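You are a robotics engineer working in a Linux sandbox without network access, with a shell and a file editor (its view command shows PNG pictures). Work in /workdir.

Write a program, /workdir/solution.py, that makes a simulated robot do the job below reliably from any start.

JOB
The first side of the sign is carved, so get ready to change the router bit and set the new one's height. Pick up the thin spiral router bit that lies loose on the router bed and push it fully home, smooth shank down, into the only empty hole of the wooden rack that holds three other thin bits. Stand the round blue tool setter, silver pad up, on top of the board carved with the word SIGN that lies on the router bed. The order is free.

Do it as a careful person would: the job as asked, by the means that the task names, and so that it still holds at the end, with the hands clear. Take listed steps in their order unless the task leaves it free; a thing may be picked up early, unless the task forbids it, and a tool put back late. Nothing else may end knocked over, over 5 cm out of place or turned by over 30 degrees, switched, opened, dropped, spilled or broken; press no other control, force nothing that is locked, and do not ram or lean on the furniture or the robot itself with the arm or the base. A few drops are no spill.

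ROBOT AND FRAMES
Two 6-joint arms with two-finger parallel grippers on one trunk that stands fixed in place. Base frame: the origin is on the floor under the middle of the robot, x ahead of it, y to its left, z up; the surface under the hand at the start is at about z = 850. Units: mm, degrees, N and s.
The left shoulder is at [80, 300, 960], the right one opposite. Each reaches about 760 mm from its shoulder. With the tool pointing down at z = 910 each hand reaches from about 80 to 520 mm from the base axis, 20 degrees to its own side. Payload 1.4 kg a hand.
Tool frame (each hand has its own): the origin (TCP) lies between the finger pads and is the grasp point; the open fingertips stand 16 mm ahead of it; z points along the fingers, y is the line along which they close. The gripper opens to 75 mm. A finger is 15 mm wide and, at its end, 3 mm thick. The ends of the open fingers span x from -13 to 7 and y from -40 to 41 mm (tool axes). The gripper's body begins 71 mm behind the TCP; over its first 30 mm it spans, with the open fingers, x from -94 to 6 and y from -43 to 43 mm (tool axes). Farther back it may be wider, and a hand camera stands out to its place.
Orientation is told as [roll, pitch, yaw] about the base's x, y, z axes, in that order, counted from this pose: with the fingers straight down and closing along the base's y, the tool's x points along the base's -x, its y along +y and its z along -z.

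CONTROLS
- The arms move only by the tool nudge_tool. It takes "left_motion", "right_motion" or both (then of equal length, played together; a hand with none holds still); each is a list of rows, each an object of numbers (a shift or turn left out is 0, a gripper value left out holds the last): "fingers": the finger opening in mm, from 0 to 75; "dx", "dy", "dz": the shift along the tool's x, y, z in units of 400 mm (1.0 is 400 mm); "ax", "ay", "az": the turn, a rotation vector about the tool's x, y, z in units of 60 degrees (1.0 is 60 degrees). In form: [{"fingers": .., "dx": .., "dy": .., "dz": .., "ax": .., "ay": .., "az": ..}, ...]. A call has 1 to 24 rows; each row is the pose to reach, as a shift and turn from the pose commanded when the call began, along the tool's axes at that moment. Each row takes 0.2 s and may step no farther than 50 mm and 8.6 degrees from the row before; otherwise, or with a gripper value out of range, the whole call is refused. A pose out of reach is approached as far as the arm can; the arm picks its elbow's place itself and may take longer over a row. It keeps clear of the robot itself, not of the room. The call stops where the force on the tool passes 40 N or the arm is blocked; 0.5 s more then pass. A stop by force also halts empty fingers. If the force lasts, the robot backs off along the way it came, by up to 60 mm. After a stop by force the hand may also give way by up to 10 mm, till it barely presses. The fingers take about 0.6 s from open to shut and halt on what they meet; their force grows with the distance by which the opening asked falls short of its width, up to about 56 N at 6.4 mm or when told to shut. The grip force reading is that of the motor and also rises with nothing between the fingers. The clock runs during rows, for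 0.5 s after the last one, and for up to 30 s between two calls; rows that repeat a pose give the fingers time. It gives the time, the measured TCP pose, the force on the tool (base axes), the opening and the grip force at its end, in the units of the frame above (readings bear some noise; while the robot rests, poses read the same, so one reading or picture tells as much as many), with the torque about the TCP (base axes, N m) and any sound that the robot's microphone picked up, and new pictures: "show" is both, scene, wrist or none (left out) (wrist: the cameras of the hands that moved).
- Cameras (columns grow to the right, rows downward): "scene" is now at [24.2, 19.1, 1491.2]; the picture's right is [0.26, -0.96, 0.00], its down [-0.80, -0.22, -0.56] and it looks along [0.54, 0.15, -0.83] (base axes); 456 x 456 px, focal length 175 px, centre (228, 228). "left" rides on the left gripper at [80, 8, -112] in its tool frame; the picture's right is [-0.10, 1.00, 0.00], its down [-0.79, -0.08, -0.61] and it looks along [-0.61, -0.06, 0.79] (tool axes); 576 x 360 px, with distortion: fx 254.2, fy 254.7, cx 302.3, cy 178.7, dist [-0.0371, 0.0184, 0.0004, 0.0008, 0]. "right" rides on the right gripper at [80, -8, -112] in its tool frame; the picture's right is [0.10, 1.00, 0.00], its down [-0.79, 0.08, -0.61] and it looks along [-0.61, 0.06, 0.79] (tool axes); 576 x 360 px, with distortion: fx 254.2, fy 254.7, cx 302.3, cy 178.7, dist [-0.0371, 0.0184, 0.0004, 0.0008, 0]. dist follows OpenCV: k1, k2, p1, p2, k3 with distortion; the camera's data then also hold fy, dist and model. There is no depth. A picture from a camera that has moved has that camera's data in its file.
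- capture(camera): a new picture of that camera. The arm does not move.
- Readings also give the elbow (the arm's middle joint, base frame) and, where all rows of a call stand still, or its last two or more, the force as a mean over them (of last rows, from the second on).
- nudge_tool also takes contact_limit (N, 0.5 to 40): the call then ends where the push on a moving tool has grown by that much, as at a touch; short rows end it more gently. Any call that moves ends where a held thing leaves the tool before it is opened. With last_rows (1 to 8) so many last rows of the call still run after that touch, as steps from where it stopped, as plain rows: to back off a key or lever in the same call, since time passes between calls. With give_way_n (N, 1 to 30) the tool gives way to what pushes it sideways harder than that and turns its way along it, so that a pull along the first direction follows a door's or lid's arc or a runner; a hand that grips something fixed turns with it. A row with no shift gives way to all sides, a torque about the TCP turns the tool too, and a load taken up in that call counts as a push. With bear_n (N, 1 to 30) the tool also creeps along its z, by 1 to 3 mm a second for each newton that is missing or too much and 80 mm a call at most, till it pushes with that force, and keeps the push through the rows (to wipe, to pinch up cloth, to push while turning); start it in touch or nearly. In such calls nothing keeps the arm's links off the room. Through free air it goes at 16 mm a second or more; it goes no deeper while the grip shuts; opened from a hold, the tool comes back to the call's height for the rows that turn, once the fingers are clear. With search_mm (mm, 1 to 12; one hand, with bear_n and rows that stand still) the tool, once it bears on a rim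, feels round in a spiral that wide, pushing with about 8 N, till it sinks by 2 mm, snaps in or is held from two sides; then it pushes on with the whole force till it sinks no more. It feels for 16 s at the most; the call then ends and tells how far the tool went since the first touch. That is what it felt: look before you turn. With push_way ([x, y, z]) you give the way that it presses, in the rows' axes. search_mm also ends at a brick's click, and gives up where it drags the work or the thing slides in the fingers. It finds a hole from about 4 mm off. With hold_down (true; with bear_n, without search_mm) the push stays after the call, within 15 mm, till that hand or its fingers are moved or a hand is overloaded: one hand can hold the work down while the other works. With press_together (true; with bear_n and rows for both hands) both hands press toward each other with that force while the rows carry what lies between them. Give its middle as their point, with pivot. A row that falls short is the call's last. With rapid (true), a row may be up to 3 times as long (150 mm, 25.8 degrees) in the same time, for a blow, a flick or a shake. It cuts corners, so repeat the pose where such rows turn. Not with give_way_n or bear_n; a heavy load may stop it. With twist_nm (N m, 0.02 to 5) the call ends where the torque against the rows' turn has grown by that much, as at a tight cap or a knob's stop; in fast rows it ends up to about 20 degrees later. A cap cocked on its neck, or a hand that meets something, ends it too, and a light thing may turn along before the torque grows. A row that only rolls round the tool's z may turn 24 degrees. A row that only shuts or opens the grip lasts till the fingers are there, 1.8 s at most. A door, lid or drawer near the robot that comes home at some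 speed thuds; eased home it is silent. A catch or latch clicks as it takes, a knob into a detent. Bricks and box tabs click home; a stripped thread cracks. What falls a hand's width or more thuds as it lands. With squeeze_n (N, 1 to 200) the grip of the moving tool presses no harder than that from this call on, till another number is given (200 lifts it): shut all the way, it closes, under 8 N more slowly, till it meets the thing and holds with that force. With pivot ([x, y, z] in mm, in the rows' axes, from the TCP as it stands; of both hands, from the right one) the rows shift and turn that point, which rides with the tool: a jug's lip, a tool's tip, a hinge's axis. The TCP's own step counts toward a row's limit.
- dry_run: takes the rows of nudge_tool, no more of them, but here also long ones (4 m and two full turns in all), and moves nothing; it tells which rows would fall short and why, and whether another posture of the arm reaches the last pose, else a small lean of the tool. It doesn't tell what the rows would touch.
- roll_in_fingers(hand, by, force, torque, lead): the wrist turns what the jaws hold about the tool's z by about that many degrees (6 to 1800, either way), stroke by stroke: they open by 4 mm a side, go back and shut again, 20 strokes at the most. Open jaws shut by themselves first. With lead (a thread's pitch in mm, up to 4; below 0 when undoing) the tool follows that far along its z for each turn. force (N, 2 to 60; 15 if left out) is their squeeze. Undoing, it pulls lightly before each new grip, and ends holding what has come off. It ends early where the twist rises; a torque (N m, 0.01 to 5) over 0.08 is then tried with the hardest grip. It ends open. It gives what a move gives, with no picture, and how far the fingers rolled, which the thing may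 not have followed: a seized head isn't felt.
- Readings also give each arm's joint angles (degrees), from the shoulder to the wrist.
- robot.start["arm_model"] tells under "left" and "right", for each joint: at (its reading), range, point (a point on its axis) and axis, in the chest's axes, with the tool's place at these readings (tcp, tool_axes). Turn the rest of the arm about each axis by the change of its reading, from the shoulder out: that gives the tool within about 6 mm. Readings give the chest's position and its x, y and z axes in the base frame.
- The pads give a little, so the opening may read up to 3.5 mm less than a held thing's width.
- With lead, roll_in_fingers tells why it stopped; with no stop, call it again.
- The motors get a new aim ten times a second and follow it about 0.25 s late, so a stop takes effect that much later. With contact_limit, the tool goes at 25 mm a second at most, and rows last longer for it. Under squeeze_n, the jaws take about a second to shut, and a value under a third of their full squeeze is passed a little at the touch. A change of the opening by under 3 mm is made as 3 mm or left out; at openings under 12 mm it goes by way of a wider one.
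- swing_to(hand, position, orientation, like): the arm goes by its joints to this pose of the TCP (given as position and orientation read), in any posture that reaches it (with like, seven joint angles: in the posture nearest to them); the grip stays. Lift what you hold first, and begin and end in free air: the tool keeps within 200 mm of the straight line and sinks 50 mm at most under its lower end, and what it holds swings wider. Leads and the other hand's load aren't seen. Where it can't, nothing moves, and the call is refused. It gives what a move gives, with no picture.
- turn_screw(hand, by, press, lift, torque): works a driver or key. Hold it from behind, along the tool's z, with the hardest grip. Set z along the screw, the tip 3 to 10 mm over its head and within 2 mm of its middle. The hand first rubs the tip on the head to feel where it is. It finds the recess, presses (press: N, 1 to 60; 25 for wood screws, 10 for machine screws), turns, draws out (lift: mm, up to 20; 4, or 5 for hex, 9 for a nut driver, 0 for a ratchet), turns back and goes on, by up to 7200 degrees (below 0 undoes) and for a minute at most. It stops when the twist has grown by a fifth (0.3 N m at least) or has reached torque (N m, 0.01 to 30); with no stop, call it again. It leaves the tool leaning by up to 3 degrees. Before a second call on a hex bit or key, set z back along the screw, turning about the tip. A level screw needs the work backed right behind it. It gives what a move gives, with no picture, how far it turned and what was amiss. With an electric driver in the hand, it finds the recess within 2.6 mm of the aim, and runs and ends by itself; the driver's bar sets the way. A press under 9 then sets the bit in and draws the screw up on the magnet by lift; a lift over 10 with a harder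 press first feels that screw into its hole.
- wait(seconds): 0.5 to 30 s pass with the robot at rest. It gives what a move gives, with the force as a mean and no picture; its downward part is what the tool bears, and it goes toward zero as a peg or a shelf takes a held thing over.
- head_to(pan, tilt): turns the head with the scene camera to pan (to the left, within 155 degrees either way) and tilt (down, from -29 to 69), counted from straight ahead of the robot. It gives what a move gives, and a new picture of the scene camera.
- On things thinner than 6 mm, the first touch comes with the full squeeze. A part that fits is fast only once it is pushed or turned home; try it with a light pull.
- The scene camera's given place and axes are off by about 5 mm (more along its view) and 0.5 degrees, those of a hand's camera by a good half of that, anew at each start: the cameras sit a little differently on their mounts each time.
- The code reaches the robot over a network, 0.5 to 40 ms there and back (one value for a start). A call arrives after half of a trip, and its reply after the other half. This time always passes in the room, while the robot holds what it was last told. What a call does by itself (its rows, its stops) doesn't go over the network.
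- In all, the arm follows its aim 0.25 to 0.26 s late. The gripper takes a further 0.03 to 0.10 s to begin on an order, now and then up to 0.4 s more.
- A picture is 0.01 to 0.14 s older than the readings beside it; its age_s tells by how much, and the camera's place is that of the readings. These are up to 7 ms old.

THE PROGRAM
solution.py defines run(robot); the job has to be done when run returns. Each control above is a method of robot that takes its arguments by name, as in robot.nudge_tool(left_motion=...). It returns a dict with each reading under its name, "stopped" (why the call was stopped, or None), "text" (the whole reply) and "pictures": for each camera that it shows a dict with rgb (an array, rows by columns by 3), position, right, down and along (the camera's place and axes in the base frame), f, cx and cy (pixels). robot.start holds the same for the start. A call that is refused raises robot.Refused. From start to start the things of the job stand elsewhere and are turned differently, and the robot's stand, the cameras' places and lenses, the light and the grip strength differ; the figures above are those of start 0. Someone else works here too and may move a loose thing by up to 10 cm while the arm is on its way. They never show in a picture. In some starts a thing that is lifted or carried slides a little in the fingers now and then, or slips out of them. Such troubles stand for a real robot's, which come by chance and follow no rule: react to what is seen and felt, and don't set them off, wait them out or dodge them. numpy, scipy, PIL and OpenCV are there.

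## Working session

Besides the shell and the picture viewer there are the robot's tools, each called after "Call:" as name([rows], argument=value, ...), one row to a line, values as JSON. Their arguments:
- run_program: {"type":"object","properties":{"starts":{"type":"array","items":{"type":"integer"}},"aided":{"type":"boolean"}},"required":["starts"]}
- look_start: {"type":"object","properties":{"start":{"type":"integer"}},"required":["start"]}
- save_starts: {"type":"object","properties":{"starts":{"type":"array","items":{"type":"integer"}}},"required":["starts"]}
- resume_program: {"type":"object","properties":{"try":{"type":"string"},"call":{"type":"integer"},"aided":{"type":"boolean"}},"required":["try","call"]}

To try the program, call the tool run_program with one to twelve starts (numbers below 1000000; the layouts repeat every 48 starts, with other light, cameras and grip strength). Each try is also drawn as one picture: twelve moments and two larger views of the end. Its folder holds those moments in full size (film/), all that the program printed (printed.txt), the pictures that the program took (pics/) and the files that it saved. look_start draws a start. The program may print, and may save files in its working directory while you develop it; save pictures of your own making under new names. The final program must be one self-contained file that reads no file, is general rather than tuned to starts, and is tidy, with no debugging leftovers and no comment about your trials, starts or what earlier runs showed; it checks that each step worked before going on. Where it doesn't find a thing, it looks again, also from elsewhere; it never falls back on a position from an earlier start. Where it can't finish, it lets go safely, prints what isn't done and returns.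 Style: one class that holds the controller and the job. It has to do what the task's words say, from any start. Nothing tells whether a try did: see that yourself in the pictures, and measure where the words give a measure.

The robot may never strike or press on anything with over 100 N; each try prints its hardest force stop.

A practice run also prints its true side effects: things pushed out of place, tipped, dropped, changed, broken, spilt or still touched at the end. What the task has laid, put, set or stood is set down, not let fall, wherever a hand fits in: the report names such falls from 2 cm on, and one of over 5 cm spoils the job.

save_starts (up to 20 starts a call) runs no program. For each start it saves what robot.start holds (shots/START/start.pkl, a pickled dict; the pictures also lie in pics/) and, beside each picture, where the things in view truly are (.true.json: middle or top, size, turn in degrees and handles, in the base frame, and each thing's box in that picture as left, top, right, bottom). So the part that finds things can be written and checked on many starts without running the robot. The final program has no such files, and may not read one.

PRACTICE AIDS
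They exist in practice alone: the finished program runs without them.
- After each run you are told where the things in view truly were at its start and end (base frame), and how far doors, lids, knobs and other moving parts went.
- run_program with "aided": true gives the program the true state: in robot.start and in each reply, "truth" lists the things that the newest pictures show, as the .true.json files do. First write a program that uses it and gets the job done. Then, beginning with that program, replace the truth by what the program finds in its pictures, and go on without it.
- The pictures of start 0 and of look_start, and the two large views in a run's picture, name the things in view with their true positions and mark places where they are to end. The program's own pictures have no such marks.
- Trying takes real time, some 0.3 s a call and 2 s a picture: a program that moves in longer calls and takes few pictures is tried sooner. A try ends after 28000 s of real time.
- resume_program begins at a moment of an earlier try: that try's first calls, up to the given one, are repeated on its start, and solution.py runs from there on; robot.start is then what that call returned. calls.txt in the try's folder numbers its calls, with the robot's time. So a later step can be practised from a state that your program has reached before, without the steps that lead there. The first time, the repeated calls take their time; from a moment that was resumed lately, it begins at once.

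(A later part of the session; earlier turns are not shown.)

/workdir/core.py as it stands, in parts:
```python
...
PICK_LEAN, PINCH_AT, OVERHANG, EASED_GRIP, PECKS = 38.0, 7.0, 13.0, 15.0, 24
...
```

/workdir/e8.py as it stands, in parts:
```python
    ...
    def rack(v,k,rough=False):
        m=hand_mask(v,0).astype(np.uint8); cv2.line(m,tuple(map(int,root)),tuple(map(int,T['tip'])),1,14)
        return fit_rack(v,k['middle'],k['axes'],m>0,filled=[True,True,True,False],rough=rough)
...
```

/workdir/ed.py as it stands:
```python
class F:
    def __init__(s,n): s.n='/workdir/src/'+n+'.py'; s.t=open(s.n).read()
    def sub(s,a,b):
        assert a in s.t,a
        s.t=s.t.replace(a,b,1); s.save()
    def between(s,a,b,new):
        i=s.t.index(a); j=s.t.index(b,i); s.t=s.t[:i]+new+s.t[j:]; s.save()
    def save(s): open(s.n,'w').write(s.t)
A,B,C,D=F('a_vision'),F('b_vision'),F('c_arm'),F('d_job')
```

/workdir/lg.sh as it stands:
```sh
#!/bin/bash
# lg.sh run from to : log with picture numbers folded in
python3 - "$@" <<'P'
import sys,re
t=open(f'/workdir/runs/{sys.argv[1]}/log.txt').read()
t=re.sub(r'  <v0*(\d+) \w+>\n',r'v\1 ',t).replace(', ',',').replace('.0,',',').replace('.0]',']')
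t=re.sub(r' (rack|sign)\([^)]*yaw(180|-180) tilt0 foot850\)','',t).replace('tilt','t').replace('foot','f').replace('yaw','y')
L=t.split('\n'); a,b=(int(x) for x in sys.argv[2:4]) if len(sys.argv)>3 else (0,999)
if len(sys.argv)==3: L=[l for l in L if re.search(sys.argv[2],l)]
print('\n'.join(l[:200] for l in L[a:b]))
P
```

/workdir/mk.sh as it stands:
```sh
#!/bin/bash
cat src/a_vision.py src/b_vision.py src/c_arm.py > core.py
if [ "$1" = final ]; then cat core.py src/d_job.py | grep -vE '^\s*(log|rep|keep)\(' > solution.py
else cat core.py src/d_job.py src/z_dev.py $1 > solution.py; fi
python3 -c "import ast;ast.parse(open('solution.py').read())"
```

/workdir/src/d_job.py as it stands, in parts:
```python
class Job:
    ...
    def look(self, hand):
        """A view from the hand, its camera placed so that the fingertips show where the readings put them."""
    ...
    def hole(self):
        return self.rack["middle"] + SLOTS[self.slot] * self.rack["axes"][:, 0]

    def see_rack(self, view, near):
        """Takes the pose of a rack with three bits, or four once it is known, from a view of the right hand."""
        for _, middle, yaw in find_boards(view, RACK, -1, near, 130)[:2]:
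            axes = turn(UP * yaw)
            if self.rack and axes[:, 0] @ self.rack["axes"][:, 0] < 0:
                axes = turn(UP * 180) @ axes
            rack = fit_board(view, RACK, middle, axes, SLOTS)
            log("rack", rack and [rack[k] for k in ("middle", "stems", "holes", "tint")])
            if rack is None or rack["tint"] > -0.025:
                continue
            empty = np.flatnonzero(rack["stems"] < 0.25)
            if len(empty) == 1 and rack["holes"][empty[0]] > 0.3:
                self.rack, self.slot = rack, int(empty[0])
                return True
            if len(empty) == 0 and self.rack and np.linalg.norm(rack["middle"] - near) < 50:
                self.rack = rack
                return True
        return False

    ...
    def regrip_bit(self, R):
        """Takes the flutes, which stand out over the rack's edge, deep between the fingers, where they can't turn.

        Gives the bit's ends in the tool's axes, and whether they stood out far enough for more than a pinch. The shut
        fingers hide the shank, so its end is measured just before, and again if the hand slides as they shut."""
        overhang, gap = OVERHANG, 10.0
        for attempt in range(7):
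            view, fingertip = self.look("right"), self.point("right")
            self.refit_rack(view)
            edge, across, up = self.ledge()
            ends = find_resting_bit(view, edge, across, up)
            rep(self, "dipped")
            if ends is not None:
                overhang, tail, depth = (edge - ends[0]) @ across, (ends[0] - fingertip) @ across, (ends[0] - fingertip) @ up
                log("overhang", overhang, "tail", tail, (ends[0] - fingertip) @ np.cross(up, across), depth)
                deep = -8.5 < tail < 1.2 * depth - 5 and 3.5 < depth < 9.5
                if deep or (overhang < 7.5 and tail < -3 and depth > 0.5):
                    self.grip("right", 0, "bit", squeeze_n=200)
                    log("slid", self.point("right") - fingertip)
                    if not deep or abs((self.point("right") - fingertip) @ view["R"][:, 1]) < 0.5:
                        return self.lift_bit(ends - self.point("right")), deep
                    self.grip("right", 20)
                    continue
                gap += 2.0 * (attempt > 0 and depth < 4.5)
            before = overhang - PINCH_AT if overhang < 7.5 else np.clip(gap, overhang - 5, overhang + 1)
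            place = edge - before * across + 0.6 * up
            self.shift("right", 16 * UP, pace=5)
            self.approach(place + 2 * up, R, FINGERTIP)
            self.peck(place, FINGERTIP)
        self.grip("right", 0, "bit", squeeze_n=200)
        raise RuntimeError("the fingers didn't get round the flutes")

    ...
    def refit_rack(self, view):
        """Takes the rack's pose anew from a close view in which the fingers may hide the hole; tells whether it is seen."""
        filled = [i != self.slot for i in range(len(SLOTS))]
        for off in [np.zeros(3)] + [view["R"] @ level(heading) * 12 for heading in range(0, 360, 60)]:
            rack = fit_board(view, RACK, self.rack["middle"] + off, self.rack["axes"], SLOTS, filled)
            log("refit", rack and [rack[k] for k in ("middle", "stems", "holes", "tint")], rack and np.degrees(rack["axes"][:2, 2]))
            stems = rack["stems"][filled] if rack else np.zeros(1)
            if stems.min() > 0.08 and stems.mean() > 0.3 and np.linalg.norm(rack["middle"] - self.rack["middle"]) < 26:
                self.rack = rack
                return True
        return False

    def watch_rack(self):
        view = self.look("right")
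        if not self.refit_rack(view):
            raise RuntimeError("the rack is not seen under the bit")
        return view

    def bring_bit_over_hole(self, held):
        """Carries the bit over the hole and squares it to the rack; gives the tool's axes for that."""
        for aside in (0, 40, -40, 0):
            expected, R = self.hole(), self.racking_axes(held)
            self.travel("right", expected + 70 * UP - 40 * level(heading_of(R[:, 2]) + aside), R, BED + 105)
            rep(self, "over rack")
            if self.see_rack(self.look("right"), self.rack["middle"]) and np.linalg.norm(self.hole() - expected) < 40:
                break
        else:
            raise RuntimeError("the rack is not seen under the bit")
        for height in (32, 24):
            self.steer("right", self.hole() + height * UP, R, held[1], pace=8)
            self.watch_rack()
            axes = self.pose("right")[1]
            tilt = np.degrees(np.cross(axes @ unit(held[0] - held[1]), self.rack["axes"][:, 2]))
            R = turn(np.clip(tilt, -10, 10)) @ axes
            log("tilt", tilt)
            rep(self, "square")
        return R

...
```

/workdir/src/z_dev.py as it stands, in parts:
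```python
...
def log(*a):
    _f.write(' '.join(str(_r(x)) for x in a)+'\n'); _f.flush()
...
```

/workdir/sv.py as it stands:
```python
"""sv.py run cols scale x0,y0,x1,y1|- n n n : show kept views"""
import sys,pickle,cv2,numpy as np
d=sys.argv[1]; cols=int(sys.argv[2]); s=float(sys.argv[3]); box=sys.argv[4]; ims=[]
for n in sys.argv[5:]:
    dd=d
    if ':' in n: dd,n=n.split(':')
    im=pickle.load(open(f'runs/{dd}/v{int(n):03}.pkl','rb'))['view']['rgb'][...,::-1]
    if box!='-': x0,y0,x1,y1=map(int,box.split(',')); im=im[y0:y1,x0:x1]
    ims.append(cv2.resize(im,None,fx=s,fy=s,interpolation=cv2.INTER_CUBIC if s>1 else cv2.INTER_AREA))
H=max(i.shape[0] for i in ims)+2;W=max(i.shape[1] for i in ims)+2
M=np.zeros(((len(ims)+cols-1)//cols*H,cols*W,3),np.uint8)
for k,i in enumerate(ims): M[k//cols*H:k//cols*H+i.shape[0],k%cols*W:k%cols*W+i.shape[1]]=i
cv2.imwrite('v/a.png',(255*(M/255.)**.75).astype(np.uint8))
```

```bash
cd /workdir && python3 sm.py 039 | cut -c1-1300; python3 dips.py 039
```

```text
039_start10 p | rest 12.6/12 h2.7/1 | oh 12.7/12 tail -8.7,1.3 | oh 10.1/12 tail 1.8,6.5 | slid 0.2,-0.8 | oh 10.5/11 tail 0.6,7.1 | slid 0.0,0.0 | IN#2 at 0.9,0.5 h-2.4 | d16.5 (0.2,-0.1) | height 24.0 | [252s] [482, -279, 873, -177, 180] [481, -321, 179]
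039_start25 p | rest 12.5/10 h2.6/2 | oh 8.8/10 tail -5.0,1.5 | oh 8.6/10 tail 2.5,5.3 | oh 7.2/10 tail 2.8,5.6 | oh 8.3/9 tail -13.0,0.9 | oh 6.2/10 tail 3.7,5.9 | oh 8.6/10 tail -15.9,1.0 | oh 7.8/10 tail 1.6,4.9 | !!the fingers didn't get round the flutes | p | rest 13.5/11 h3.2/2 | oh 7.2/10 tail -3.5,0.1 | oh 7.9/10 tail -11.4,1.0 | oh 7.5/9 tail 2.8,5.5 | oh 7.3/10 tail -11.7,0.8 | slid 0.6,-0.2 | rest 13.1/15 h2.7/3 | oh 13.2/15 tail -12.1,0.9 | oh 14.5/15 tail -5.2,6.7 | slid -0.1,-0.2 | IN#3 at 0.2,-0.1 h-3.8 | d16.9 (0.4,-0.6) | height 23.0 | [516s] [430, -226, 873, -76, 180] [429, -268, -180]
039_start27 p | rest 12.5/13 h3.0/3 | oh 12.5/13 tail -9.4,1.2 | oh 12.3/13 tail -1.0,4.8 | slid 0.1,-0.2 | IN#3 at -0.2,-0.7 h-3.0 | d16.3 (0.1,-0.1) | height 24.0 | [258s] [469, -236, 933, -133, 179] [480, -322, 180]
039_start28 p | p | rest 11.2/12 h0.9/2 | oh 11.3/12 tail -5.8,1.9 | oh 12.4/12 tail -2.3,6.7 | slid -0.1,-0.8 | oh 12.8/12 tail -1.7,7.7 | slid -0.1,-0.1 | IN#4 at -0.6,-0.2 h1.3 | d16.7 (0.1,-0.5) | height 25.0 | [325s] [480, -330, 873, 178, 176] [481, -372, -180]
039_start30 !!a place is out of the left hand's reach | !!the left arm stopped: stopped in row 8 (left hand): the held thing left the tool; the commanded pose is now the measured one | p | p | p | !!the bit is not in the fingers | p | p | p | rest 11.3/7 h2.3/2 | oh 6.0/7 tail -1.7,1.8 | oh 3.6/6 tail -7.8,0.0 | oh 5.7/7 tail -15.3,1.0 | slid 0.3,0.0 | rest 12.4/15 h3.2/3 | oh 12.8/14 tail -16.5,0.9 | oh 12.1/14 tail 1.4,5.9 | slid -0.1,-0.8 | oh 12.5/13 tail 1.3,7.6 | slid 0.8,0.6 | oh 12.5/13 tail 0.3,7.3 | slid 0.0,0.0 | !!the rack is not seen under the bit | p | p | rest 11.3/9 h3.4/3 | oh 10.4/9 tail -4.6,1.1 | oh 8.7/9 tail 2.8,5.3 | oh 8.7/9 tail 1.3,5.4 | slid -0.1,-1.1 | oh 8.2/9 tail 1.9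,6.6 | slid -0.1,-0.1 | IN#5 at 0.3,-0.0 h-3.7 | d16.6 (0.1,0.0) | height 24.0 | [692s] [476, -277, 873, -127, 176] [478, -319, -178]
039_start31 p | p | rest 12.6/13 h2.9/4 | oh 12.5/13 tail -7.2,0.9 | oh 13.1/13 tail -3.0,5.2 | slid -0.1,-0.4 | IN#5 at -0.5,0.4 h-0.5 | d16.6 (-0.0,0.1) | height 24.0 | [333s] [522, -292, 935, 176, 179] [528, -373, -178]
039_10 147.2 | pin6.7 rest 12.6/12 h2.7/1 ; oh12.7/12 gap4.0 h1.3 push0 ; oh10.1/12 gap11.8 h6.5 push0 ; oh10.5/11 gap11.1 h7.1 push0
039_25 142.5 | pin8.0 rest 12.5/10 h2.6/2 ; oh8.8/10 gap3.8 h1.5 push0 ; oh8.6/10 gap11.1 h5.3 push0 ; oh7.2/10 gap9.9 h5.6 push0 ; oh8.3/9 gap-4.7 h0.9 push0 ; oh6.2/9 gap9.9 h5.9 push2 ; oh8.6/9 gap-7.3 h1.0 push0 ; oh7.8/9 gap9.4 h4.9 push1
039_27 148.6 | pin9.0 rest 12.5/13 h3.0/3 ; oh12.5/13 gap3.1 h1.2 push0 ; oh12.3/13 gap11.3 h4.8 push0
039_28 147.0 | pin6.9 rest 11.2/12 h0.9/2 ; oh11.3/12 gap5.4 h1.9 push0 ; oh12.4/12 gap10.1 h6.7 push0 ; oh12.8/12 gap11.1 h7.7 push0
039_30 148.0 | pin6.9 rest 11.3/7 h2.3/2 ; oh6.0/7 gap4.3 h1.8 push0 ; oh3.6/6 gap-4.2 h0.0 push0 ; oh5.7/7 gap-9.6 h1.0 push0 | pin15.7 rest 12.4/15 h3.2/3 ; oh12.8/14 gap-3.7 h0.9 push0 ; oh12.1/14 gap13.5 h5.9 push1 ; oh12.5/13 gap13.8 h7.6 push0 ; oh12.5/13 gap12.8 h7.3 push0
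039_31 149.8 | pin6.8 rest 12.6/13 h2.9/4 ; oh12.5/13 gap5.3 h0.9 push0 ; oh13.1/13 gap10.2 h5.2 push0
```

```bash
cd /workdir && ./lg.sh 039_start30 0 999 | grep -B7 -A1 "TROUBLE a place\|TROUBLE the rack is not\|TROUBLE the bit is not in\|TROUBLE the left" | cut -c1-190
```

```text
setter off the middle [-138.6,-178.5,0]
 [16s] checked ft [386.2,397.5,995.7] [0.2,-6,17.6] w 75.1  setter(504,187,858 y-14 t0 f850) sign(449,417,856 y49 t0 f850)
range 0.993 145.874
v3 setter seen [514.9,182.3,849.8] from [496,184,850]
lean 10
range 0.952 145.947
v4 over setter [580.7,147,855] from [514.9,182.3,849.8]
TROUBLE a place is out of the left hand's reach
 [24s] trouble ft [509.3,183.7,887.6] [0.1,-9.9,-15.4] w 75.1  setter(576,149,858 y-15 t0 f850) sign(449,417,856 y49 t0 f850)
--
range 0.542 142.868
v10 over setter [579.8,144.3,856.7] from [577.3,145.1,855.7]
   press 3.0 [1.3,4.8,1.5,4,0.7,3.7,4.8,5.8,1.4,0.4,4.4,2.5,1.6,-0.1,0.4,-0]
range 0.623 147.716
v11 at setter [577.6,145.1,856.3] touch [574,146.6,856.2]
 [80s] touch ft [574,146.6,856.2] [-0.1,-26.2,-17.3] w 74.8  setter(576,149,858 y-15 t0 f850) sign(449,417,856 y49 t0 f850)
 [82s] gripped ft [575.3,146,856.2] [0.1,-26.9,-17.4] w 52.8  setter(577,150,858 y-14 t0 f850) sign(449,417,856 y49 t0 f850)
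TROUBLE the left arm stopped: stopped in row 8 (left hand): the held thing left the tool; the commanded pose is now the measured one
 [86s] trouble ft [512.1,354.9,891.4] [-0.3,-24.9,7.2] w 0.0  setter(544,288,858 y7 t0 f850) sign(449,417,856 y49 t0 f850)
--
pinch off [-19.15,-11.46,1.7] length 38.004
   press 3.0 [-0.5,0.5,1.7,2.1,0.9,3.4,2.7,1.3,3.5,3.5,2.4,0.5,0.2,0.4]
v24  [202s] at bit ft [450.1,-169.7,864.3] [0,-38.2,0.6] w 38.0  bit(469,-180,852 y90 t90 f850)
pinch off [4.02,0.3,1.64] length 38.075
   press 3.0 [0.1,1.7,4,0.8,2,2.2,1.6,1.2,3.7,1.8,2.3,3.2,2.9,1.9,0.3,0.4,0.3]
v25  [222s] at bit ft [453.6,-169.7,864.2] [0.5,-39.8,0.8] w 38.0  bit(469,-180,852 y90 t90 f850)
pinch off [0.8,-0.7,1.61] length 38.15
TROUBLE the bit is not in the fingers
 [224s] trouble ft [459.5,-166.8,865.8] [1.3,-41.1,0.4] w 0.0  bit(469,-178,851 y94 t90 f849)
--
v46 refit [[474.1,-307.9,862.5],[0.39,0.56,-0.02,-0],[0.68,0.71,-0.02,-0],-0.048] [-4.81,-4.38]
refit [[474.1,-307.8,862.5],[0.39,0.56,-0.02,-0],[0.68,0.71,-0.02,-0],-0.048] [-4.81,-4.39]
refit [[474.1,-307.9,862.4],[0.39,0.56,-0.02,-0],[0.68,0.71,-0.02,-0],-0.048] [-4.82,-4.37]
refit [[474.1,-307.9,862.4],[0.39,0.56,-0.02,-0],[0.68,0.71,-0.02,-0],-0.048] [-4.82,-4.37]
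refit [[474.1,-307.9,862.4],[0.39,0.56,-0.02,-0],[0.68,0.71,-0.02,-0],-0.048] [-4.82,-4.38]
refit [[474.1,-307.8,862.5],[0.39,0.56,-0.02,-0],[0.68,0.71,-0.02,-0],-0.048] [-4.81,-4.39]
refit [[474.1,-307.8,862.5],[0.39,0.56,-0.02,-0],[0.68,0.71,-0.02,-0],-0.048] [-4.81,-4.4]
TROUBLE the rack is not seen under the bit
 [403s] trouble ft [471.4,-270.1,947.2] [-0.5,48.5,116.6] w 1.4  bit(476,-265,937 y-128 t174 f918)
```

```bash
cd /workdir && ./lg.sh 039_start30 0 999 | grep -B9 "^v46" | cut -c1-190; python3 sv.py 039_start30 3 1 - 45 46 25
```

```text
slid [0,0.2,0]
lying [[-5.1,1.2,-5.2],[-33.5,0.1,20]]
 [388s] pinched ft [451.1,-262.8,879.1] [5.2,-45.3,-3] w 1.4  bit(465,-266,872 y91 t90 f869)
racking [33.377,-63] 48.332
 [398s] over rack ft [466.5,-235.5,959] [-0.7,48.5,116.5] w 1.4  bit(473,-233,950 y-128 t175 f931)
v44 rack [[470.2,-301.8,862.6],[0.41,0.51,0.53,-0.04],[0.67,0.7,0.65,-0],-0.047]
racking [33.377,-63] 48.332
 [401s] over rack ft [446.7,-257.9,957.8] [0.1,48.6,117.1] w 1.4  bit(452,-253,948 y-128 t174 f929)
v45 rack [[470.6,-302.9,869.5],[0.42,0.61,0.71,0.69],[0.68,0.52,0.32,0],-0.047]
v46 refit [[474.1,-307.9,862.5],[0.39,0.56,-0.02,-0],[0.68,0.71,-0.02,-0],-0.048] [-4.81,-4.38]
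```

View /workdir/v/a.png

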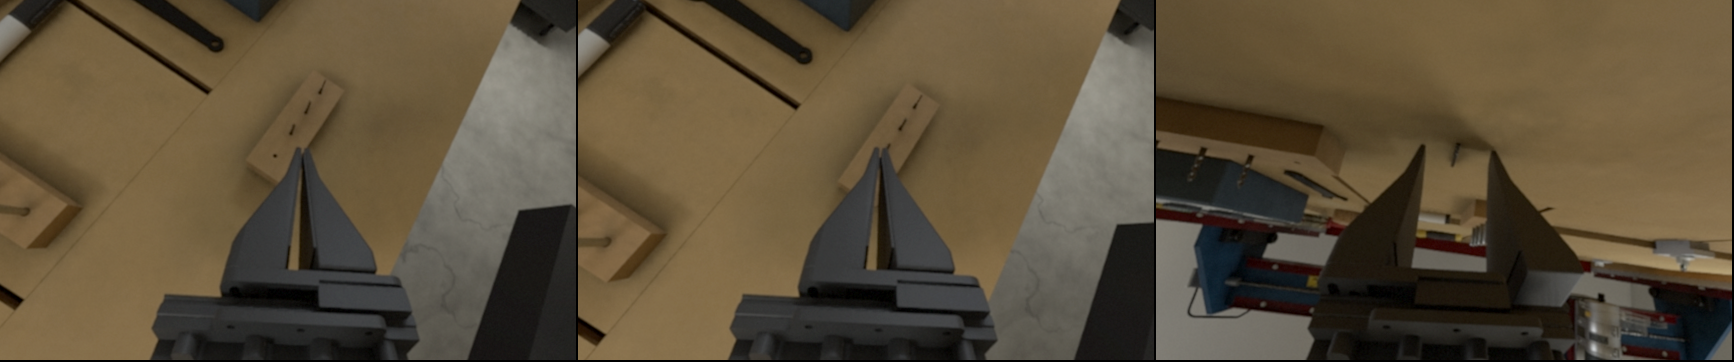

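```bash
cd /workdir && cat > /tmp/e.py <<'E'
from ed import *
D.sub('''            stems = rack["stems"][filled] if rack else np.zeros(1)
            if stems.min() > 0.08 and stems.mean() > 0.3 and np.linalg.norm(rack["middle"] - self.rack["middle"]) < 26:
''','''            stems = np.sort(rack["stems"][filled]) if rack else np.zeros(3)
            if stems[1] > 0.3 and np.linalg.norm(rack["middle"] - self.rack["middle"]) < (26 if stems[0] > 0.08 else 14):
''')
D.sub('''            if len(empty) == 1 and rack["holes"][empty[0]] > 0.3:
                self.rack, self.slot = rack, int(empty[0])
                return True
            if len(empty) == 0 and self.rack and np.linalg.norm(rack["middle"] - near) < 50:
''','''            if len(empty) == 1 and rack["holes"][empty[0]] > 0.3:
                self.rack, self.slot = rack, int(empty[0])
                return True
            if self.rack and set(empty) <= {self.slot} and np.linalg.norm(rack["middle"] - near) < 50:
''')
D.sub('''            if self.see_rack(self.look("right"), self.rack["middle"]) and np.linalg.norm(self.hole() - expected) < 40:
''','''            view = self.look("right")
            if self.see_rack(view, self.rack["middle"]) and self.refit_rack(view) and np.linalg.norm(self.hole() - expected) < 40:
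''')
D.sub('''        overhang, gap = OVERHANG, 10.0
''','''        overhangs, gap = [], 10.0
''')
D.sub('''                overhang, tail, depth = (edge - ends[0]) @ across, (ends[0] - fingertip) @ across, (ends[0] - fingertip) @ up
                log("overhang", overhang, "tail", tail, (ends[0] - fingertip) @ np.cross(up, across), depth)
                deep = -8.5 < tail < 1.2 * depth - 5 and 3.5 < depth < 9.5
                if deep or (overhang < 7.5 and tail < -3 and depth > 0.5):
''','''                overhangs.append((edge - ends[0]) @ across)
                tail, depth = (ends[0] - fingertip) @ across, (ends[0] - fingertip) @ up
                log("overhang", overhangs[-1], "tail", tail, (ends[0] - fingertip) @ np.cross(up, across), depth)
                deep = -8.5 < tail < 1.2 * depth - 4 and 3.5 < depth < 9.5
                if deep or (attempt and np.median(overhangs) < 7 and tail < -3 and depth > -0.5):
''')
D.sub('''            before = overhang - PINCH_AT if overhang < 7.5 else np.clip(gap, overhang - 5, overhang + 1)
''','''            overhang = np.median(overhangs or [OVERHANG])
            before = 2.0 if overhang < 7 else np.clip(gap, overhang - 5, overhang - 0.5)
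''')
E
python3 /tmp/e.py; ./mk.sh
```

```text
(no output)
```

Call:
run_program(starts=[32,33,36,37,38,39,40,41], aided=true)

```text
start 32: the program ran to its end; ended at 261 s after 234 calls; force stops 0; side effects: none; picture: runs/040_start32/film.png
truly, at the start (base frame, mm): spiral router bit middle [469.0, -130.0, 852.0], turned 90.0 degrees; front bit rack hole top [480.0, -228.0, 854.0], turned 180.0 degrees; tool setter middle [484.0, 201.0, 858.0], turned 108.0 degrees; carved sign middle [424.0, 441.0, 856.0], turned 34.0 degrees; fine router bit middle [480.0, -312.0, 873.0], turned 180.0 degrees; ball-nose router bit middle [480.0, -284.0, 873.0], turned 180.0 degrees; bit rack middle [480.0, -270.0, 860.0], turned 180.0 degrees; engraving router bit middle [480.0, -256.0, 873.0], turned 180.0 degrees; tool setter pad middle [484.0, 201.0, 868.0], slid to -0.0 (shut 0.0, open 3.0); down jog key middle [616.0, -458.0, 903.0], slid to -0.0 (shut 0.0, open 3.0); wing nut middle [659.0, 221.0, 876.0], turned -90.0 degrees; hold-down clamp middle [661.0, 221.0, 860.0], turned 91.0 degrees; right jog key middle [645.0, -430.0, 903.0], slid to -0.0 (shut 0.0, open 3.0); collet spanner middle [673.0, -298.0, 852.0], turned 0.0 degrees; locating pin middle [610.0, -75.0, 876.0], turned -90.0 degrees; up jog key middle [672.0, -458.0, 903.0], slid to -0.0 (shut 0.0, open 3.0)
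truly, at the end (base frame, mm): front bit rack hole top [482.0, -230.0, 854.0], turned 179.0 degrees; tool setter middle [425.0, 438.0, 870.0], turned 144.0 degrees; carved sign middle [424.0, 441.0, 856.0], turned 34.0 degrees; tool setter pad middle [425.0, 438.0, 880.0], slid to -0.0 (shut 0.0, open 3.0); fine router bit middle [481.0, -314.0, 873.0], turned 179.0 degrees; bit rack middle [482.0, -272.0, 860.0], turned 179.0 degrees; down jog key middle [616.0, -458.0, 903.0], slid to -0.0 (shut 0.0, open 3.0); forward jog key middle [620.0, -403.0, 903.0], slid to -0.0 (shut 0.0, open 3.0)
truly, parts that move: tool setter pad slides from 0 (shut) to 3 (open) mm: -0 at the start, -0 to -0 on the way, -0 at the end; down jog key slides from 0 (shut) to 3 (open) mm: -0 at the start, -0 to -0 on the way, -0 at the end; right jog key slides from 0 (shut) to 3 (open) mm: -0 at the start, -0 to -0 on the way, -0 at the end; up jog key slides from 0 (shut) to 3 (open) mm: -0 at the start, -0 to -0 on the way, -0 at the end; program dial turns from 0 (shut) to 180 (open) degrees: 180 at the start, 180 to 180 on the way, 180 at the end; forward jog key slides from 0 (shut) to 3 (open) mm: -0 at the start, -0 to -0 on the way, -0 at the end; home key slides from 0 (shut) to 3 (open) mm: -0 at the start, -0 to -0 on the way, -0 at the end; left jog key slides from 0 (shut) to 3 (open) mm: -0 at the start, -0 to -0 on the way, -0 at the end

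start 33: the program ran to its end; ended at 299 s after 272 calls; force stops 0; side effects: none; picture: runs/040_start33/film.png
truly, at the start (base frame, mm): spiral router bit middle [469.0, -180.0, 852.0], turned 90.0 degrees; front bit rack hole top [480.0, -278.0, 854.0], turned 180.0 degrees; tool setter middle [346.0, 100.0, 858.0], turned 113.0 degrees; carved sign middle [469.0, 393.0, 856.0], turned 16.0 degrees; engraving router bit middle [480.0, -306.0, 873.0], turned 180.0 degrees; bit rack middle [480.0, -320.0, 860.0], turned 180.0 degrees; ball-nose router bit middle [480.0, -334.0, 873.0], turned 180.0 degrees; tool setter pad middle [346.0, 100.0, 868.0], slid to -0.0 (shut 0.0, open 3.0); forward jog key middle [620.0, -453.0, 903.0], slid to -0.0 (shut 0.0, open 3.0); left jog key middle [645.0, -426.0, 903.0], slid to -0.0 (shut 0.0, open 3.0); locating pin middle [610.0, -125.0, 876.0], turned -90.0 degrees; collet spanner middle [673.0, -348.0, 852.0], turned 0.0 degrees; wing nut middle [659.0, 171.0, 876.0], turned -90.0 degrees; hold-down clamp middle [661.0, 171.0, 860.0], turned 91.0 degrees; down jog key middle [616.0, -508.0, 903.0], slid to -0.0 (shut 0.0, open 3.0); locating pin middle [640.0, -125.0, 876.0], turned -90.0 degrees
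truly, at the end (base frame, mm): spiral router bit middle [483.0, -280.0, 873.0], turned -179.0 degrees; front bit rack hole top [483.0, -280.0, 854.0], turned 179.0 degrees; tool setter middle [469.0, 394.0, 870.0], turned 165.0 degrees; carved sign middle [469.0, 393.0, 856.0], turned 16.0 degrees; fine router bit middle [481.0, -364.0, 873.0], turned 179.0 degrees; tool setter pad middle [469.0, 394.0, 880.0], slid to -0.0 (shut 0.0, open 3.0); ball-nose router bit middle [482.0, -336.0, 873.0], turned 179.0 degrees; bit rack middle [482.0, -322.0, 860.0], turned 179.0 degrees; engraving router bit middle [482.0, -308.0, 873.0], turned 179.0 degrees; down jog key middle [616.0, -508.0, 903.0], slid to -0.0 (shut 0.0, open 3.0); forward jog key middle [620.0, -453.0, 903.0], slid to -0.0 (shut 0.0, open 3.0)
truly, parts that move: tool setter pad slides from 0 (shut) to 3 (open) mm: -0 at the start, -0 to -0 on the way, -0 at the end; forward jog key slides from 0 (shut) to 3 (open) mm: -0 at the start, -0 to -0 on the way, -0 at the end; left jog key slides from 0 (shut) to 3 (open) mm: -0 at the start, -0 to -0 on the way, -0 at the end; down jog key slides from 0 (shut) to 3 (open) mm: -0 at the start, -0 to -0 on the way, -0 at the end; right jog key slides from 0 (shut) to 3 (open) mm: -0 at the start, -0 to -0 on the way, -0 at the end; back jog key slides from 0 (shut) to 3 (open) mm: -0 at the start, -0 to -0 on the way, -0 at the end; home key slides from 0 (shut) to 3 (open) mm: -0 at the start, -0 to -0 on the way, -0 at the end; up jog key slides from 0 (shut) to 3 (open) mm: -0 at the start, -0 to -0 on the way, -0 at the end

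start 36: the program ran to its end; ended at 259 s after 228 calls; force stops 0; side effects: none; picture: runs/040_start36/film.png
truly, at the start (base frame, mm): spiral router bit middle [469.0, -180.0, 852.0], turned 90.0 degrees; front bit rack hole top [480.0, -278.0, 854.0], turned 180.0 degrees; tool setter middle [519.0, 26.0, 858.0], turned -42.0 degrees; carved sign middle [564.0, 365.0, 856.0], turned -84.0 degrees; engraving router bit middle [480.0, -306.0, 873.0], turned 180.0 degrees; bit rack middle [480.0, -320.0, 860.0], turned 180.0 degrees; ball-nose router bit middle [480.0, -334.0, 873.0], turned 180.0 degrees; forward jog key middle [620.0, -453.0, 903.0], slid to -0.0 (shut 0.0, open 3.0); left jog key middle [645.0, -426.0, 903.0], slid to -0.0 (shut 0.0, open 3.0); locating pin middle [610.0, -125.0, 876.0], turned -90.0 degrees; collet spanner middle [673.0, -348.0, 852.0], turned 0.0 degrees; hold-down clamp middle [661.0, 171.0, 860.0], turned 91.0 degrees; down jog key middle [616.0, -508.0, 903.0], slid to -0.0 (shut 0.0, open 3.0); locating pin middle [640.0, -125.0, 876.0], turned -90.0 degrees; tool setter pad middle [519.0, 26.0, 868.0], slid to -0.0 (shut 0.0, open 3.0); right jog key middle [645.0, -480.0, 903.0], slid to -0.0 (shut 0.0, open 3.0)
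truly, at the end (base frame, mm): spiral router bit middle [481.0, -280.0, 873.0], turned -178.0 degrees; front bit rack hole top [481.0, -280.0, 854.0], turned 180.0 degrees; tool setter middle [565.0, 358.0, 870.0], turned -3.0 degrees; carved sign middle [564.0, 365.0, 856.0], turned -84.0 degrees; fine router bit middle [481.0, -364.0, 873.0], turned 180.0 degrees; ball-nose router bit middle [481.0, -336.0, 873.0], turned 180.0 degrees; bit rack middle [481.0, -322.0, 860.0], turned 180.0 degrees; engraving router bit middle [481.0, -308.0, 873.0], turned 180.0 degrees; tool setter pad middle [565.0, 358.0, 880.0], slid to -0.0 (shut 0.0, open 3.0); down jog key middle [616.0, -508.0, 903.0], slid to -0.0 (shut 0.0, open 3.0); forward jog key middle [620.0, -453.0, 903.0], slid to -0.0 (shut 0.0, open 3.0)
truly, parts that move: forward jog key slides from 0 (shut) to 3 (open) mm: -0 at the start, -0 to -0 on the way, -0 at the end; left jog key slides from 0 (shut) to 3 (open) mm: -0 at the start, -0 to -0 on the way, -0 at the end; down jog key slides from 0 (shut) to 3 (open) mm: -0 at the start, -0 to -0 on the way, -0 at the end; tool setter pad slides from 0 (shut) to 3 (open) mm: -0 at the start, -0 to -0 on the way, -0 at the end; right jog key slides from 0 (shut) to 3 (open) mm: -0 at the start, -0 to -0 on the way, -0 at the end; back jog key slides from 0 (shut) to 3 (open) mm: -0 at the start, -0 to -0 on the way, -0 at the end; home key slides from 0 (shut) to 3 (open) mm: -0 at the start, -0 to -0 on the way, -0 at the end; up jog key slides from 0 (shut) to 3 (open) mm: -0 at the start, -0 to -0 on the way, -0 at the end

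start 37: the program ran to its end; ended at 293 s after 252 calls; force stops 0; side effects: none; picture: runs/040_start37/film.png
truly, at the start (base frame, mm): spiral router bit middle [519.0, -230.0, 852.0], turned 90.0 degrees; front bit rack hole top [530.0, -328.0, 854.0], turned 180.0 degrees; tool setter middle [407.0, 20.0, 858.0], turned 94.0 degrees; carved sign middle [514.0, 364.0, 856.0], turned -143.0 degrees; bit rack middle [530.0, -370.0, 860.0], turned 180.0 degrees; tool setter pad middle [407.0, 20.0, 868.0], slid to -0.0 (shut 0.0, open 3.0); pin block middle [705.0, -175.0, 860.0], turned -90.0 degrees; forward jog key middle [670.0, -503.0, 903.0], slid to -0.0 (shut 0.0, open 3.0); left jog key middle [695.0, -476.0, 903.0], slid to -0.0 (shut 0.0, open 3.0); wing nut middle [709.0, 121.0, 876.0], turned -90.0 degrees; hold-down clamp middle [711.0, 121.0, 860.0], turned 91.0 degrees; clamp bolt middle [709.0, 121.0, 863.0], turned -90.0 degrees; down jog key middle [666.0, -558.0, 903.0], slid to -0.0 (shut 0.0, open 3.0); locating pin middle [750.0, -175.0, 876.0], turned -90.0 degrees; right jog key middle [695.0, -530.0, 903.0], slid to -0.0 (shut 0.0, open 3.0); back jog key middle [720.0, -503.0, 903.0], slid to -0.0 (shut 0.0, open 3.0)
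truly, at the end (base frame, mm): spiral router bit middle [531.0, -329.0, 873.0], turned 175.0 degrees; front bit rack hole top [530.0, -329.0, 854.0], turned -180.0 degrees; tool setter middle [518.0, 365.0, 870.0], turned 145.0 degrees; carved sign middle [514.0, 364.0, 856.0], turned -143.0 degrees; fine router bit middle [530.0, -413.0, 873.0], turned -180.0 degrees; ball-nose router bit middle [530.0, -385.0, 873.0], turned -180.0 degrees; engraving router bit middle [530.0, -357.0, 873.0], turned -180.0 degrees; bit rack middle [530.0, -371.0, 860.0], turned -180.0 degrees; tool setter pad middle [518.0, 365.0, 880.0], slid to -0.0 (shut 0.0, open 3.0)
truly, parts that move: tool setter pad slides from 0 (shut) to 3 (open) mm: -0 at the start, -0 to -0 on the way, -0 at the end; forward jog key slides from 0 (shut) to 3 (open) mm: -0 at the start, -0 to -0 on the way, -0 at the end; left jog key slides from 0 (shut) to 3 (open) mm: -0 at the start, -0 to -0 on the way, -0 at the end; down jog key slides from 0 (shut) to 3 (open) mm: -0 at the start, -0 to -0 on the way, -0 at the end; right jog key slides from 0 (shut) to 3 (open) mm: -0 at the start, -0 to -0 on the way, -0 at the end; back jog key slides from 0 (shut) to 3 (open) mm: -0 at the start, -0 to -0 on the way, -0 at the end; up jog key slides from 0 (shut) to 3 (open) mm: -0 at the start, -0 to -0 on the way, -0 at the end; program dial turns from 0 (shut) to 180 (open) degrees: 180 at the start, 180 to 180 on the way, 180 at the end

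start 38: the program ran to its end; ended at 348 s after 312 calls; force stops 0; side effects: none; picture: runs/040_start38/film.png
truly, at the start (base frame, mm): front bit rack hole top [530.0, -278.0, 854.0], turned 180.0 degrees; tool setter middle [509.0, 18.0, 858.0], turned -82.0 degrees; carved sign middle [561.0, 361.0, 856.0], turned -178.0 degrees; bit rack middle [530.0, -320.0, 860.0], turned 180.0 degrees; tool setter pad middle [509.0, 18.0, 868.0], slid to -0.0 (shut 0.0, open 3.0); forward jog key middle [670.0, -453.0, 903.0], slid to -0.0 (shut 0.0, open 3.0); locating pin middle [660.0, -125.0, 876.0], turned -90.0 degrees; collet spanner middle [723.0, -348.0, 852.0], turned 0.0 degrees; wing nut middle [709.0, 171.0, 876.0], turned -90.0 degrees; hold-down clamp middle [711.0, 171.0, 860.0], turned 91.0 degrees; locating pin middle [690.0, -125.0, 876.0], turned -90.0 degrees; down jog key middle [666.0, -508.0, 903.0], slid to -0.0 (shut 0.0, open 3.0); pin block middle [705.0, -125.0, 860.0], turned -90.0 degrees; locating pin middle [720.0, -125.0, 876.0], turned -90.0 degrees; program dial middle [685.0, -565.0, 909.0], turned to 180.0 degrees (shut 0.0, open 180.0); marker pen middle [794.0, -228.0, 859.0], turned -84.0 degrees
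truly, at the end (base frame, mm): front bit rack hole top [531.0, -279.0, 854.0], turned 180.0 degrees; tool setter middle [567.0, 360.0, 870.0], turned -46.0 degrees; carved sign middle [561.0, 361.0, 856.0], turned -178.0 degrees; fine router bit middle [530.0, -363.0, 873.0], turned 180.0 degrees; ball-nose router bit middle [530.0, -335.0, 873.0], turned 180.0 degrees; bit rack middle [531.0, -321.0, 860.0], turned 180.0 degrees; engraving router bit middle [531.0, -307.0, 873.0], turned 180.0 degrees; tool setter pad middle [567.0, 360.0, 880.0], slid to -0.0 (shut 0.0, open 3.0)
truly, parts that move: tool setter pad slides from 0 (shut) to 3 (open) mm: -0 at the start, -0 to -0 on the way, -0 at the end; forward jog key slides from 0 (shut) to 3 (open) mm: -0 at the start, -0 to -0 on the way, -0 at the end; down jog key slides from 0 (shut) to 3 (open) mm: -0 at the start, -0 to -0 on the way, -0 at the end; program dial turns from 0 (shut) to 180 (open) degrees: 180 at the start, 180 to 180 on the way, 180 at the end; pause key slides from 0 (shut) to 3 (open) mm: -0 at the start, -0 to -0 on the way, -0 at the end; power switch turns from 0 (shut) to 90 (open) degrees: 0 at the start, 0 to 0 on the way, 0 at the end; left jog key slides from 0 (shut) to 3 (open) mm: -0 at the start, -0 to -0 on the way, -0 at the end; back jog key slides from 0 (shut) to 3 (open) mm: -0 at the start, -0 to -0 on the way, -0 at the end

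start 39: the program ran to its end; ended at 274 s after 238 calls; force stops 0; side effects: none; picture: runs/040_start39/film.png
truly, at the start (base frame, mm): spiral router bit middle [419.0, -230.0, 852.0], turned 90.0 degrees; front bit rack hole top [430.0, -328.0, 854.0], turned 180.0 degrees; tool setter middle [342.0, 134.0, 858.0], turned -67.0 degrees; carved sign middle [421.0, 388.0, 856.0], turned -116.0 degrees; bit rack middle [430.0, -370.0, 860.0], turned 180.0 degrees; ball-nose router bit middle [430.0, -384.0, 873.0], turned 180.0 degrees; fine router bit middle [430.0, -412.0, 873.0], turned 180.0 degrees; tool setter pad middle [342.0, 134.0, 868.0], slid to -0.0 (shut 0.0, open 3.0); pin block middle [605.0, -175.0, 860.0], turned -90.0 degrees; collet spanner middle [623.0, -398.0, 852.0], turned 0.0 degrees; left jog key middle [595.0, -476.0, 903.0], slid to -0.0 (shut 0.0, open 3.0); forward jog key middle [570.0, -503.0, 903.0], slid to -0.0 (shut 0.0, open 3.0); wing nut middle [609.0, 121.0, 876.0], turned -90.0 degrees; hold-down clamp middle [611.0, 121.0, 860.0], turned 91.0 degrees; clamp bolt middle [609.0, 121.0, 863.0], turned -90.0 degrees; back jog key middle [620.0, -503.0, 903.0], slid to -0.0 (shut 0.0, open 3.0)
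truly, at the end (base frame, mm): spiral router bit middle [431.0, -330.0, 873.0], turned 176.0 degrees; front bit rack hole top [431.0, -330.0, 854.0], turned 180.0 degrees; tool setter middle [426.0, 389.0, 870.0], turned -4.0 degrees; carved sign middle [421.0, 388.0, 856.0], turned -116.0 degrees; fine router bit middle [431.0, -414.0, 873.0], turned 180.0 degrees; ball-nose router bit middle [431.0, -386.0, 873.0], turned 180.0 degrees; engraving router bit middle [431.0, -358.0, 873.0], turned 180.0 degrees; bit rack middle [431.0, -372.0, 860.0], turned 180.0 degrees; tool setter pad middle [426.0, 389.0, 880.0], slid to -0.0 (shut 0.0, open 3.0); forward jog key middle [570.0, -503.0, 903.0], slid to -0.0 (shut 0.0, open 3.0); left jog key middle [595.0, -476.0, 903.0], slid to -0.0 (shut 0.0, open 3.0); program dial middle [585.0, -615.0, 909.0], turned to 180.0 degrees (shut 0.0, open 180.0); back jog key middle [620.0, -503.0, 903.0], slid to -0.0 (shut 0.0, open 3.0)
truly, parts that move: tool setter pad slides from 0 (shut) to 3 (open) mm: -0 at the start, -0 to -0 on the way, -0 at the end; left jog key slides from 0 (shut) to 3 (open) mm: -0 at the start, -0 to -0 on the way, -0 at the end; forward jog key slides from 0 (shut) to 3 (open) mm: -0 at the start, -0 to -0 on the way, -0 at the end; back jog key slides from 0 (shut) to 3 (open) mm: -0 at the start, -0 to -0 on the way, -0 at the end; right jog key slides from 0 (shut) to 3 (open) mm: -0 at the start, -0 to -0 on the way, -0 at the end; down jog key slides from 0 (shut) to 3 (open) mm: -0 at the start, -0 to -0 on the way, -0 at the end; home key slides from 0 (shut) to 3 (open) mm: -0 at the start, -0 to -0 on the way, -0 at the end; program dial turns from 0 (shut) to 180 (open) degrees: 180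 at the start, 180 to 180 on the way, 180 at the end

start 40: the program ran to its end; ended at 485 s after 452 calls; force stops 0; side effects: none; picture: runs/040_start40/film.png
truly, at the start (base frame, mm): front bit rack hole top [530.0, -228.0, 854.0], turned 180.0 degrees; tool setter middle [484.0, 131.0, 858.0], turned -150.0 degrees; carved sign middle [497.0, 337.0, 856.0], turned -58.0 degrees; ball-nose router bit middle [530.0, -284.0, 873.0], turned 180.0 degrees; bit rack middle [530.0, -270.0, 860.0], turned 180.0 degrees; engraving router bit middle [530.0, -256.0, 873.0], turned 180.0 degrees; tool setter pad middle [484.0, 131.0, 868.0], slid to -0.0 (shut 0.0, open 3.0); down jog key middle [666.0, -458.0, 903.0], slid to -0.0 (shut 0.0, open 3.0); hold-down clamp middle [711.0, 221.0, 860.0], turned 91.0 degrees; collet spanner middle [723.0, -298.0, 852.0], turned 0.0 degrees; locating pin middle [660.0, -75.0, 876.0], turned -90.0 degrees; program dial middle [685.0, -515.0, 909.0], turned to 180.0 degrees (shut 0.0, open 180.0); locating pin middle [690.0, -75.0, 876.0], turned -90.0 degrees; pin block middle [705.0, -75.0, 860.0], turned -90.0 degrees; locating pin middle [720.0, -75.0, 876.0], turned -90.0 degrees; marker pen middle [794.0, -178.0, 859.0], turned -84.0 degrees
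truly, at the end (base frame, mm): front bit rack hole top [525.0, -233.0, 854.0], turned -176.0 degrees; tool setter middle [498.0, 337.0, 870.0], turned -113.0 degrees; carved sign middle [497.0, 337.0, 856.0], turned -58.0 degrees; tool setter pad middle [498.0, 337.0, 880.0], slid to -0.0 (shut 0.0, open 3.0); fine router bit middle [530.0, -317.0, 873.0], turned -176.0 degrees; ball-nose router bit middle [529.0, -289.0, 873.0], turned -176.0 degrees; bit rack middle [528.0, -275.0, 860.0], turned -176.0 degrees
truly, parts that move: tool setter pad slides from 0 (shut) to 3 (open) mm: -0 at the start, -0 to -0 on the way, -0 at the end; down jog key slides from 0 (shut) to 3 (open) mm: -0 at the start, -0 to -0 on the way, -0 at the end; program dial turns from 0 (shut) to 180 (open) degrees: 180 at the start, 180 to 180 on the way, 180 at the end; power switch turns from 0 (shut) to 90 (open) degrees: 0 at the start, 0 to 0 on the way, 0 at the end; home key slides from 0 (shut) to 3 (open) mm: -0 at the start, -0 to -0 on the way, -0 at the end; forward jog key slides from 0 (shut) to 3 (open) mm: -0 at the start, -0 to -0 on the way, -0 at the end; right jog key slides from 0 (shut) to 3 (open) mm: -0 at the start, -0 to -0 on the way, -0 at the end; up jog key slides from 0 (shut) to 3 (open) mm: -0 at the start, -0 to -0 on the way, -0 at the end

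start 41: the program ran to its end; ended at 370 s after 316 calls; force stops 0; side effects: none; picture: runs/040_start41/film.png
truly, at the start (base frame, mm): front bit rack hole top [530.0, -228.0, 854.0], turned 180.0 degrees; tool setter middle [596.0, 159.0, 858.0], turned 80.0 degrees; carved sign middle [470.0, 467.0, 856.0], turned -71.0 degrees; bit rack middle [530.0, -270.0, 860.0], turned 180.0 degrees; engraving router bit middle [530.0, -256.0, 873.0], turned 180.0 degrees; tool setter pad middle [596.0, 159.0, 868.0], slid to -0.0 (shut 0.0, open 3.0); forward jog key middle [670.0, -403.0, 903.0], slid to -0.0 (shut 0.0, open 3.0); down jog key middle [666.0, -458.0, 903.0], slid to -0.0 (shut 0.0, open 3.0); wing nut middle [709.0, 221.0, 876.0], turned -90.0 degrees; hold-down clamp middle [711.0, 221.0, 860.0], turned 91.0 degrees; right jog key middle [695.0, -430.0, 903.0], slid to -0.0 (shut 0.0, open 3.0); collet spanner middle [723.0, -298.0, 852.0], turned 0.0 degrees; back jog key middle [720.0, -403.0, 903.0], slid to -0.0 (shut 0.0, open 3.0); locating pin middle [660.0, -75.0, 876.0], turned -90.0 degrees; program dial middle [685.0, -515.0, 909.0], turned to 180.0 degrees (shut 0.0, open 180.0); up jog key middle [722.0, -458.0, 903.0], slid to -0.0 (shut 0.0, open 3.0)
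truly, at the end (base frame, mm): front bit rack hole top [532.0, -229.0, 854.0], turned 179.0 degrees; tool setter middle [478.0, 461.0, 870.0], turned 122.0 degrees; carved sign middle [470.0, 467.0, 856.0], turned -71.0 degrees; tool setter pad middle [478.0, 461.0, 880.0], slid to -0.0 (shut 0.0, open 3.0); fine router bit middle [531.0, -313.0, 873.0], turned 179.0 degrees; ball-nose router bit middle [531.0, -285.0, 873.0], turned 179.0 degrees; bit rack middle [532.0, -271.0, 860.0], turned 179.0 degrees
truly, parts that move: tool setter pad slides from 0 (shut) to 3 (open) mm: -0 at the start, -0 to -0 on the way, -0 at the end; forward jog key slides from 0 (shut) to 3 (open) mm: -0 at the start, -0 to -0 on the way, -0 at the end; down jog key slides from 0 (shut) to 3 (open) mm: -0 at the start, -0 to -0 on the way, -0 at the end; right jog key slides from 0 (shut) to 3 (open) mm: -0 at the start, -0 to -0 on the way, -0 at the end; back jog key slides from 0 (shut) to 3 (open) mm: -0 at the start, -0 to -0 on the way, -0 at the end; program dial turns from 0 (shut) to 180 (open) degrees: 180 at the start, 180 to 180 on the way, 180 at the end; up jog key slides from 0 (shut) to 3 (open) mm: -0 at the start, -0 to -0 on the way, -0 at the end; left jog key slides from 0 (shut) to 3 (open) mm: -0 at the start, -0 to -0 on the way, -0 at the end
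```

```bash
cd /workdir && python3 sm.py 040 | sed 's/rest [^|]*| //g; s/slid [^|]*| //g' | cut -c1-900
```

```text
040_start32 p | oh 12.1/13 tail -6.1,2.0 | oh 12.5/13 tail -2.9,5.2 | oh 10.9/13 tail 1.0,6.2 | IN#2 at 0.1,-0.0 h-8.0 | d16.6 (0.7,-0.6) | height 25.0 | [256s] [483, -230, 873, -169, 180] [482, -272, 179]
040_start33 !!the left arm stopped: stopped in row 1 (left hand): the held thing left the tool; the commanded pose is now the measured one | p | oh 8.7/8 tail -4.7,3.9 | oh 8.7/8 tail -0.3,5.7 | IN#3 at -0.4,-0.4 h0.4 | d16.4 (0.1,-0.4) | height 25.0 | [295s] [466, -237, 917, -180, 177] [482, -322, 179]
040_start36 p | oh 12.4/12 tail -9.0,3.2 | oh 13.6/12 tail -1.5,4.9 | IN#2 at -0.1,0.3 h-1.1 | d16.4 (0.2,-0.7) | height 25.0 | [255s] [467, -237, 929, -179, 179] [481, -322, 180]
040_start37 !!the fingers didn't get round the setter | p | oh 16.1/15 tail -10.3,2.4 | oh 14.2/15 tail -1.3,5.2 | IN#2 at -0.5,0.1 h2.8 | d16.6 (-0.1,-0.2) | height 24.0 | [288s] [531, -329, 873, 175, 180] [530, -371, -180]
040_start38 !!a place is out of the left hand's reach | !!the left arm stopped: stopped in row 5 (left hand): the held thing left the tool; the commanded pose is now the measured one | p | p | oh 14.7/15 tail -9.3,1.5 | oh 14.7/15 tail -5.5,5.8 | IN#1 at 0.4,-0.7 h-3.0 | d16.4 (0.2,0.2) | height 24.0 | [343s] [531, -279, 873, -179, 180] [531, -321, 180]
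040_start39 !!the fingers didn't get round the setter | p | oh 10.1/11 tail -4.0,2.0 | oh 10.7/11 tail -0.5,4.9 | oh 11.2/11 tail -0.6,6.1 | IN#2 at -0.0,0.2 h0.4 | d16.5 (0.3,0.1) | height 25.0 | [270s] [430, -329, 873, 176, 176] [431, -372, 180]
040_start40 !!the fingers didn't get round the setter | p | p | oh 14.1/13 tail -9.6,1.9 | oh 13.5/13 tail 0.1,5.4 | IN#10 at -0.0,-0.7 h-4.8 | d16.5 (0.4,-0.4) | height 24.0 | [480s] [515, -189, 932, -172, 177] [528, -275, -176]
040_start41 !!the setter is not to be seen | !!the setter is not to be seen | !!a place is out of the left hand's reach | !!the setter is not to be seen | p | p | oh 12.3/12 tail -8.4,1.9 | oh 12.8/12 tail -3.0,4.5 | IN#2 at 1.2,0.3 h-1.0 | d16.4 (0.2,-1.1) | height 23.0 | [365s] [511, -186, 922, -168, 177] [532, -271, 179]
```

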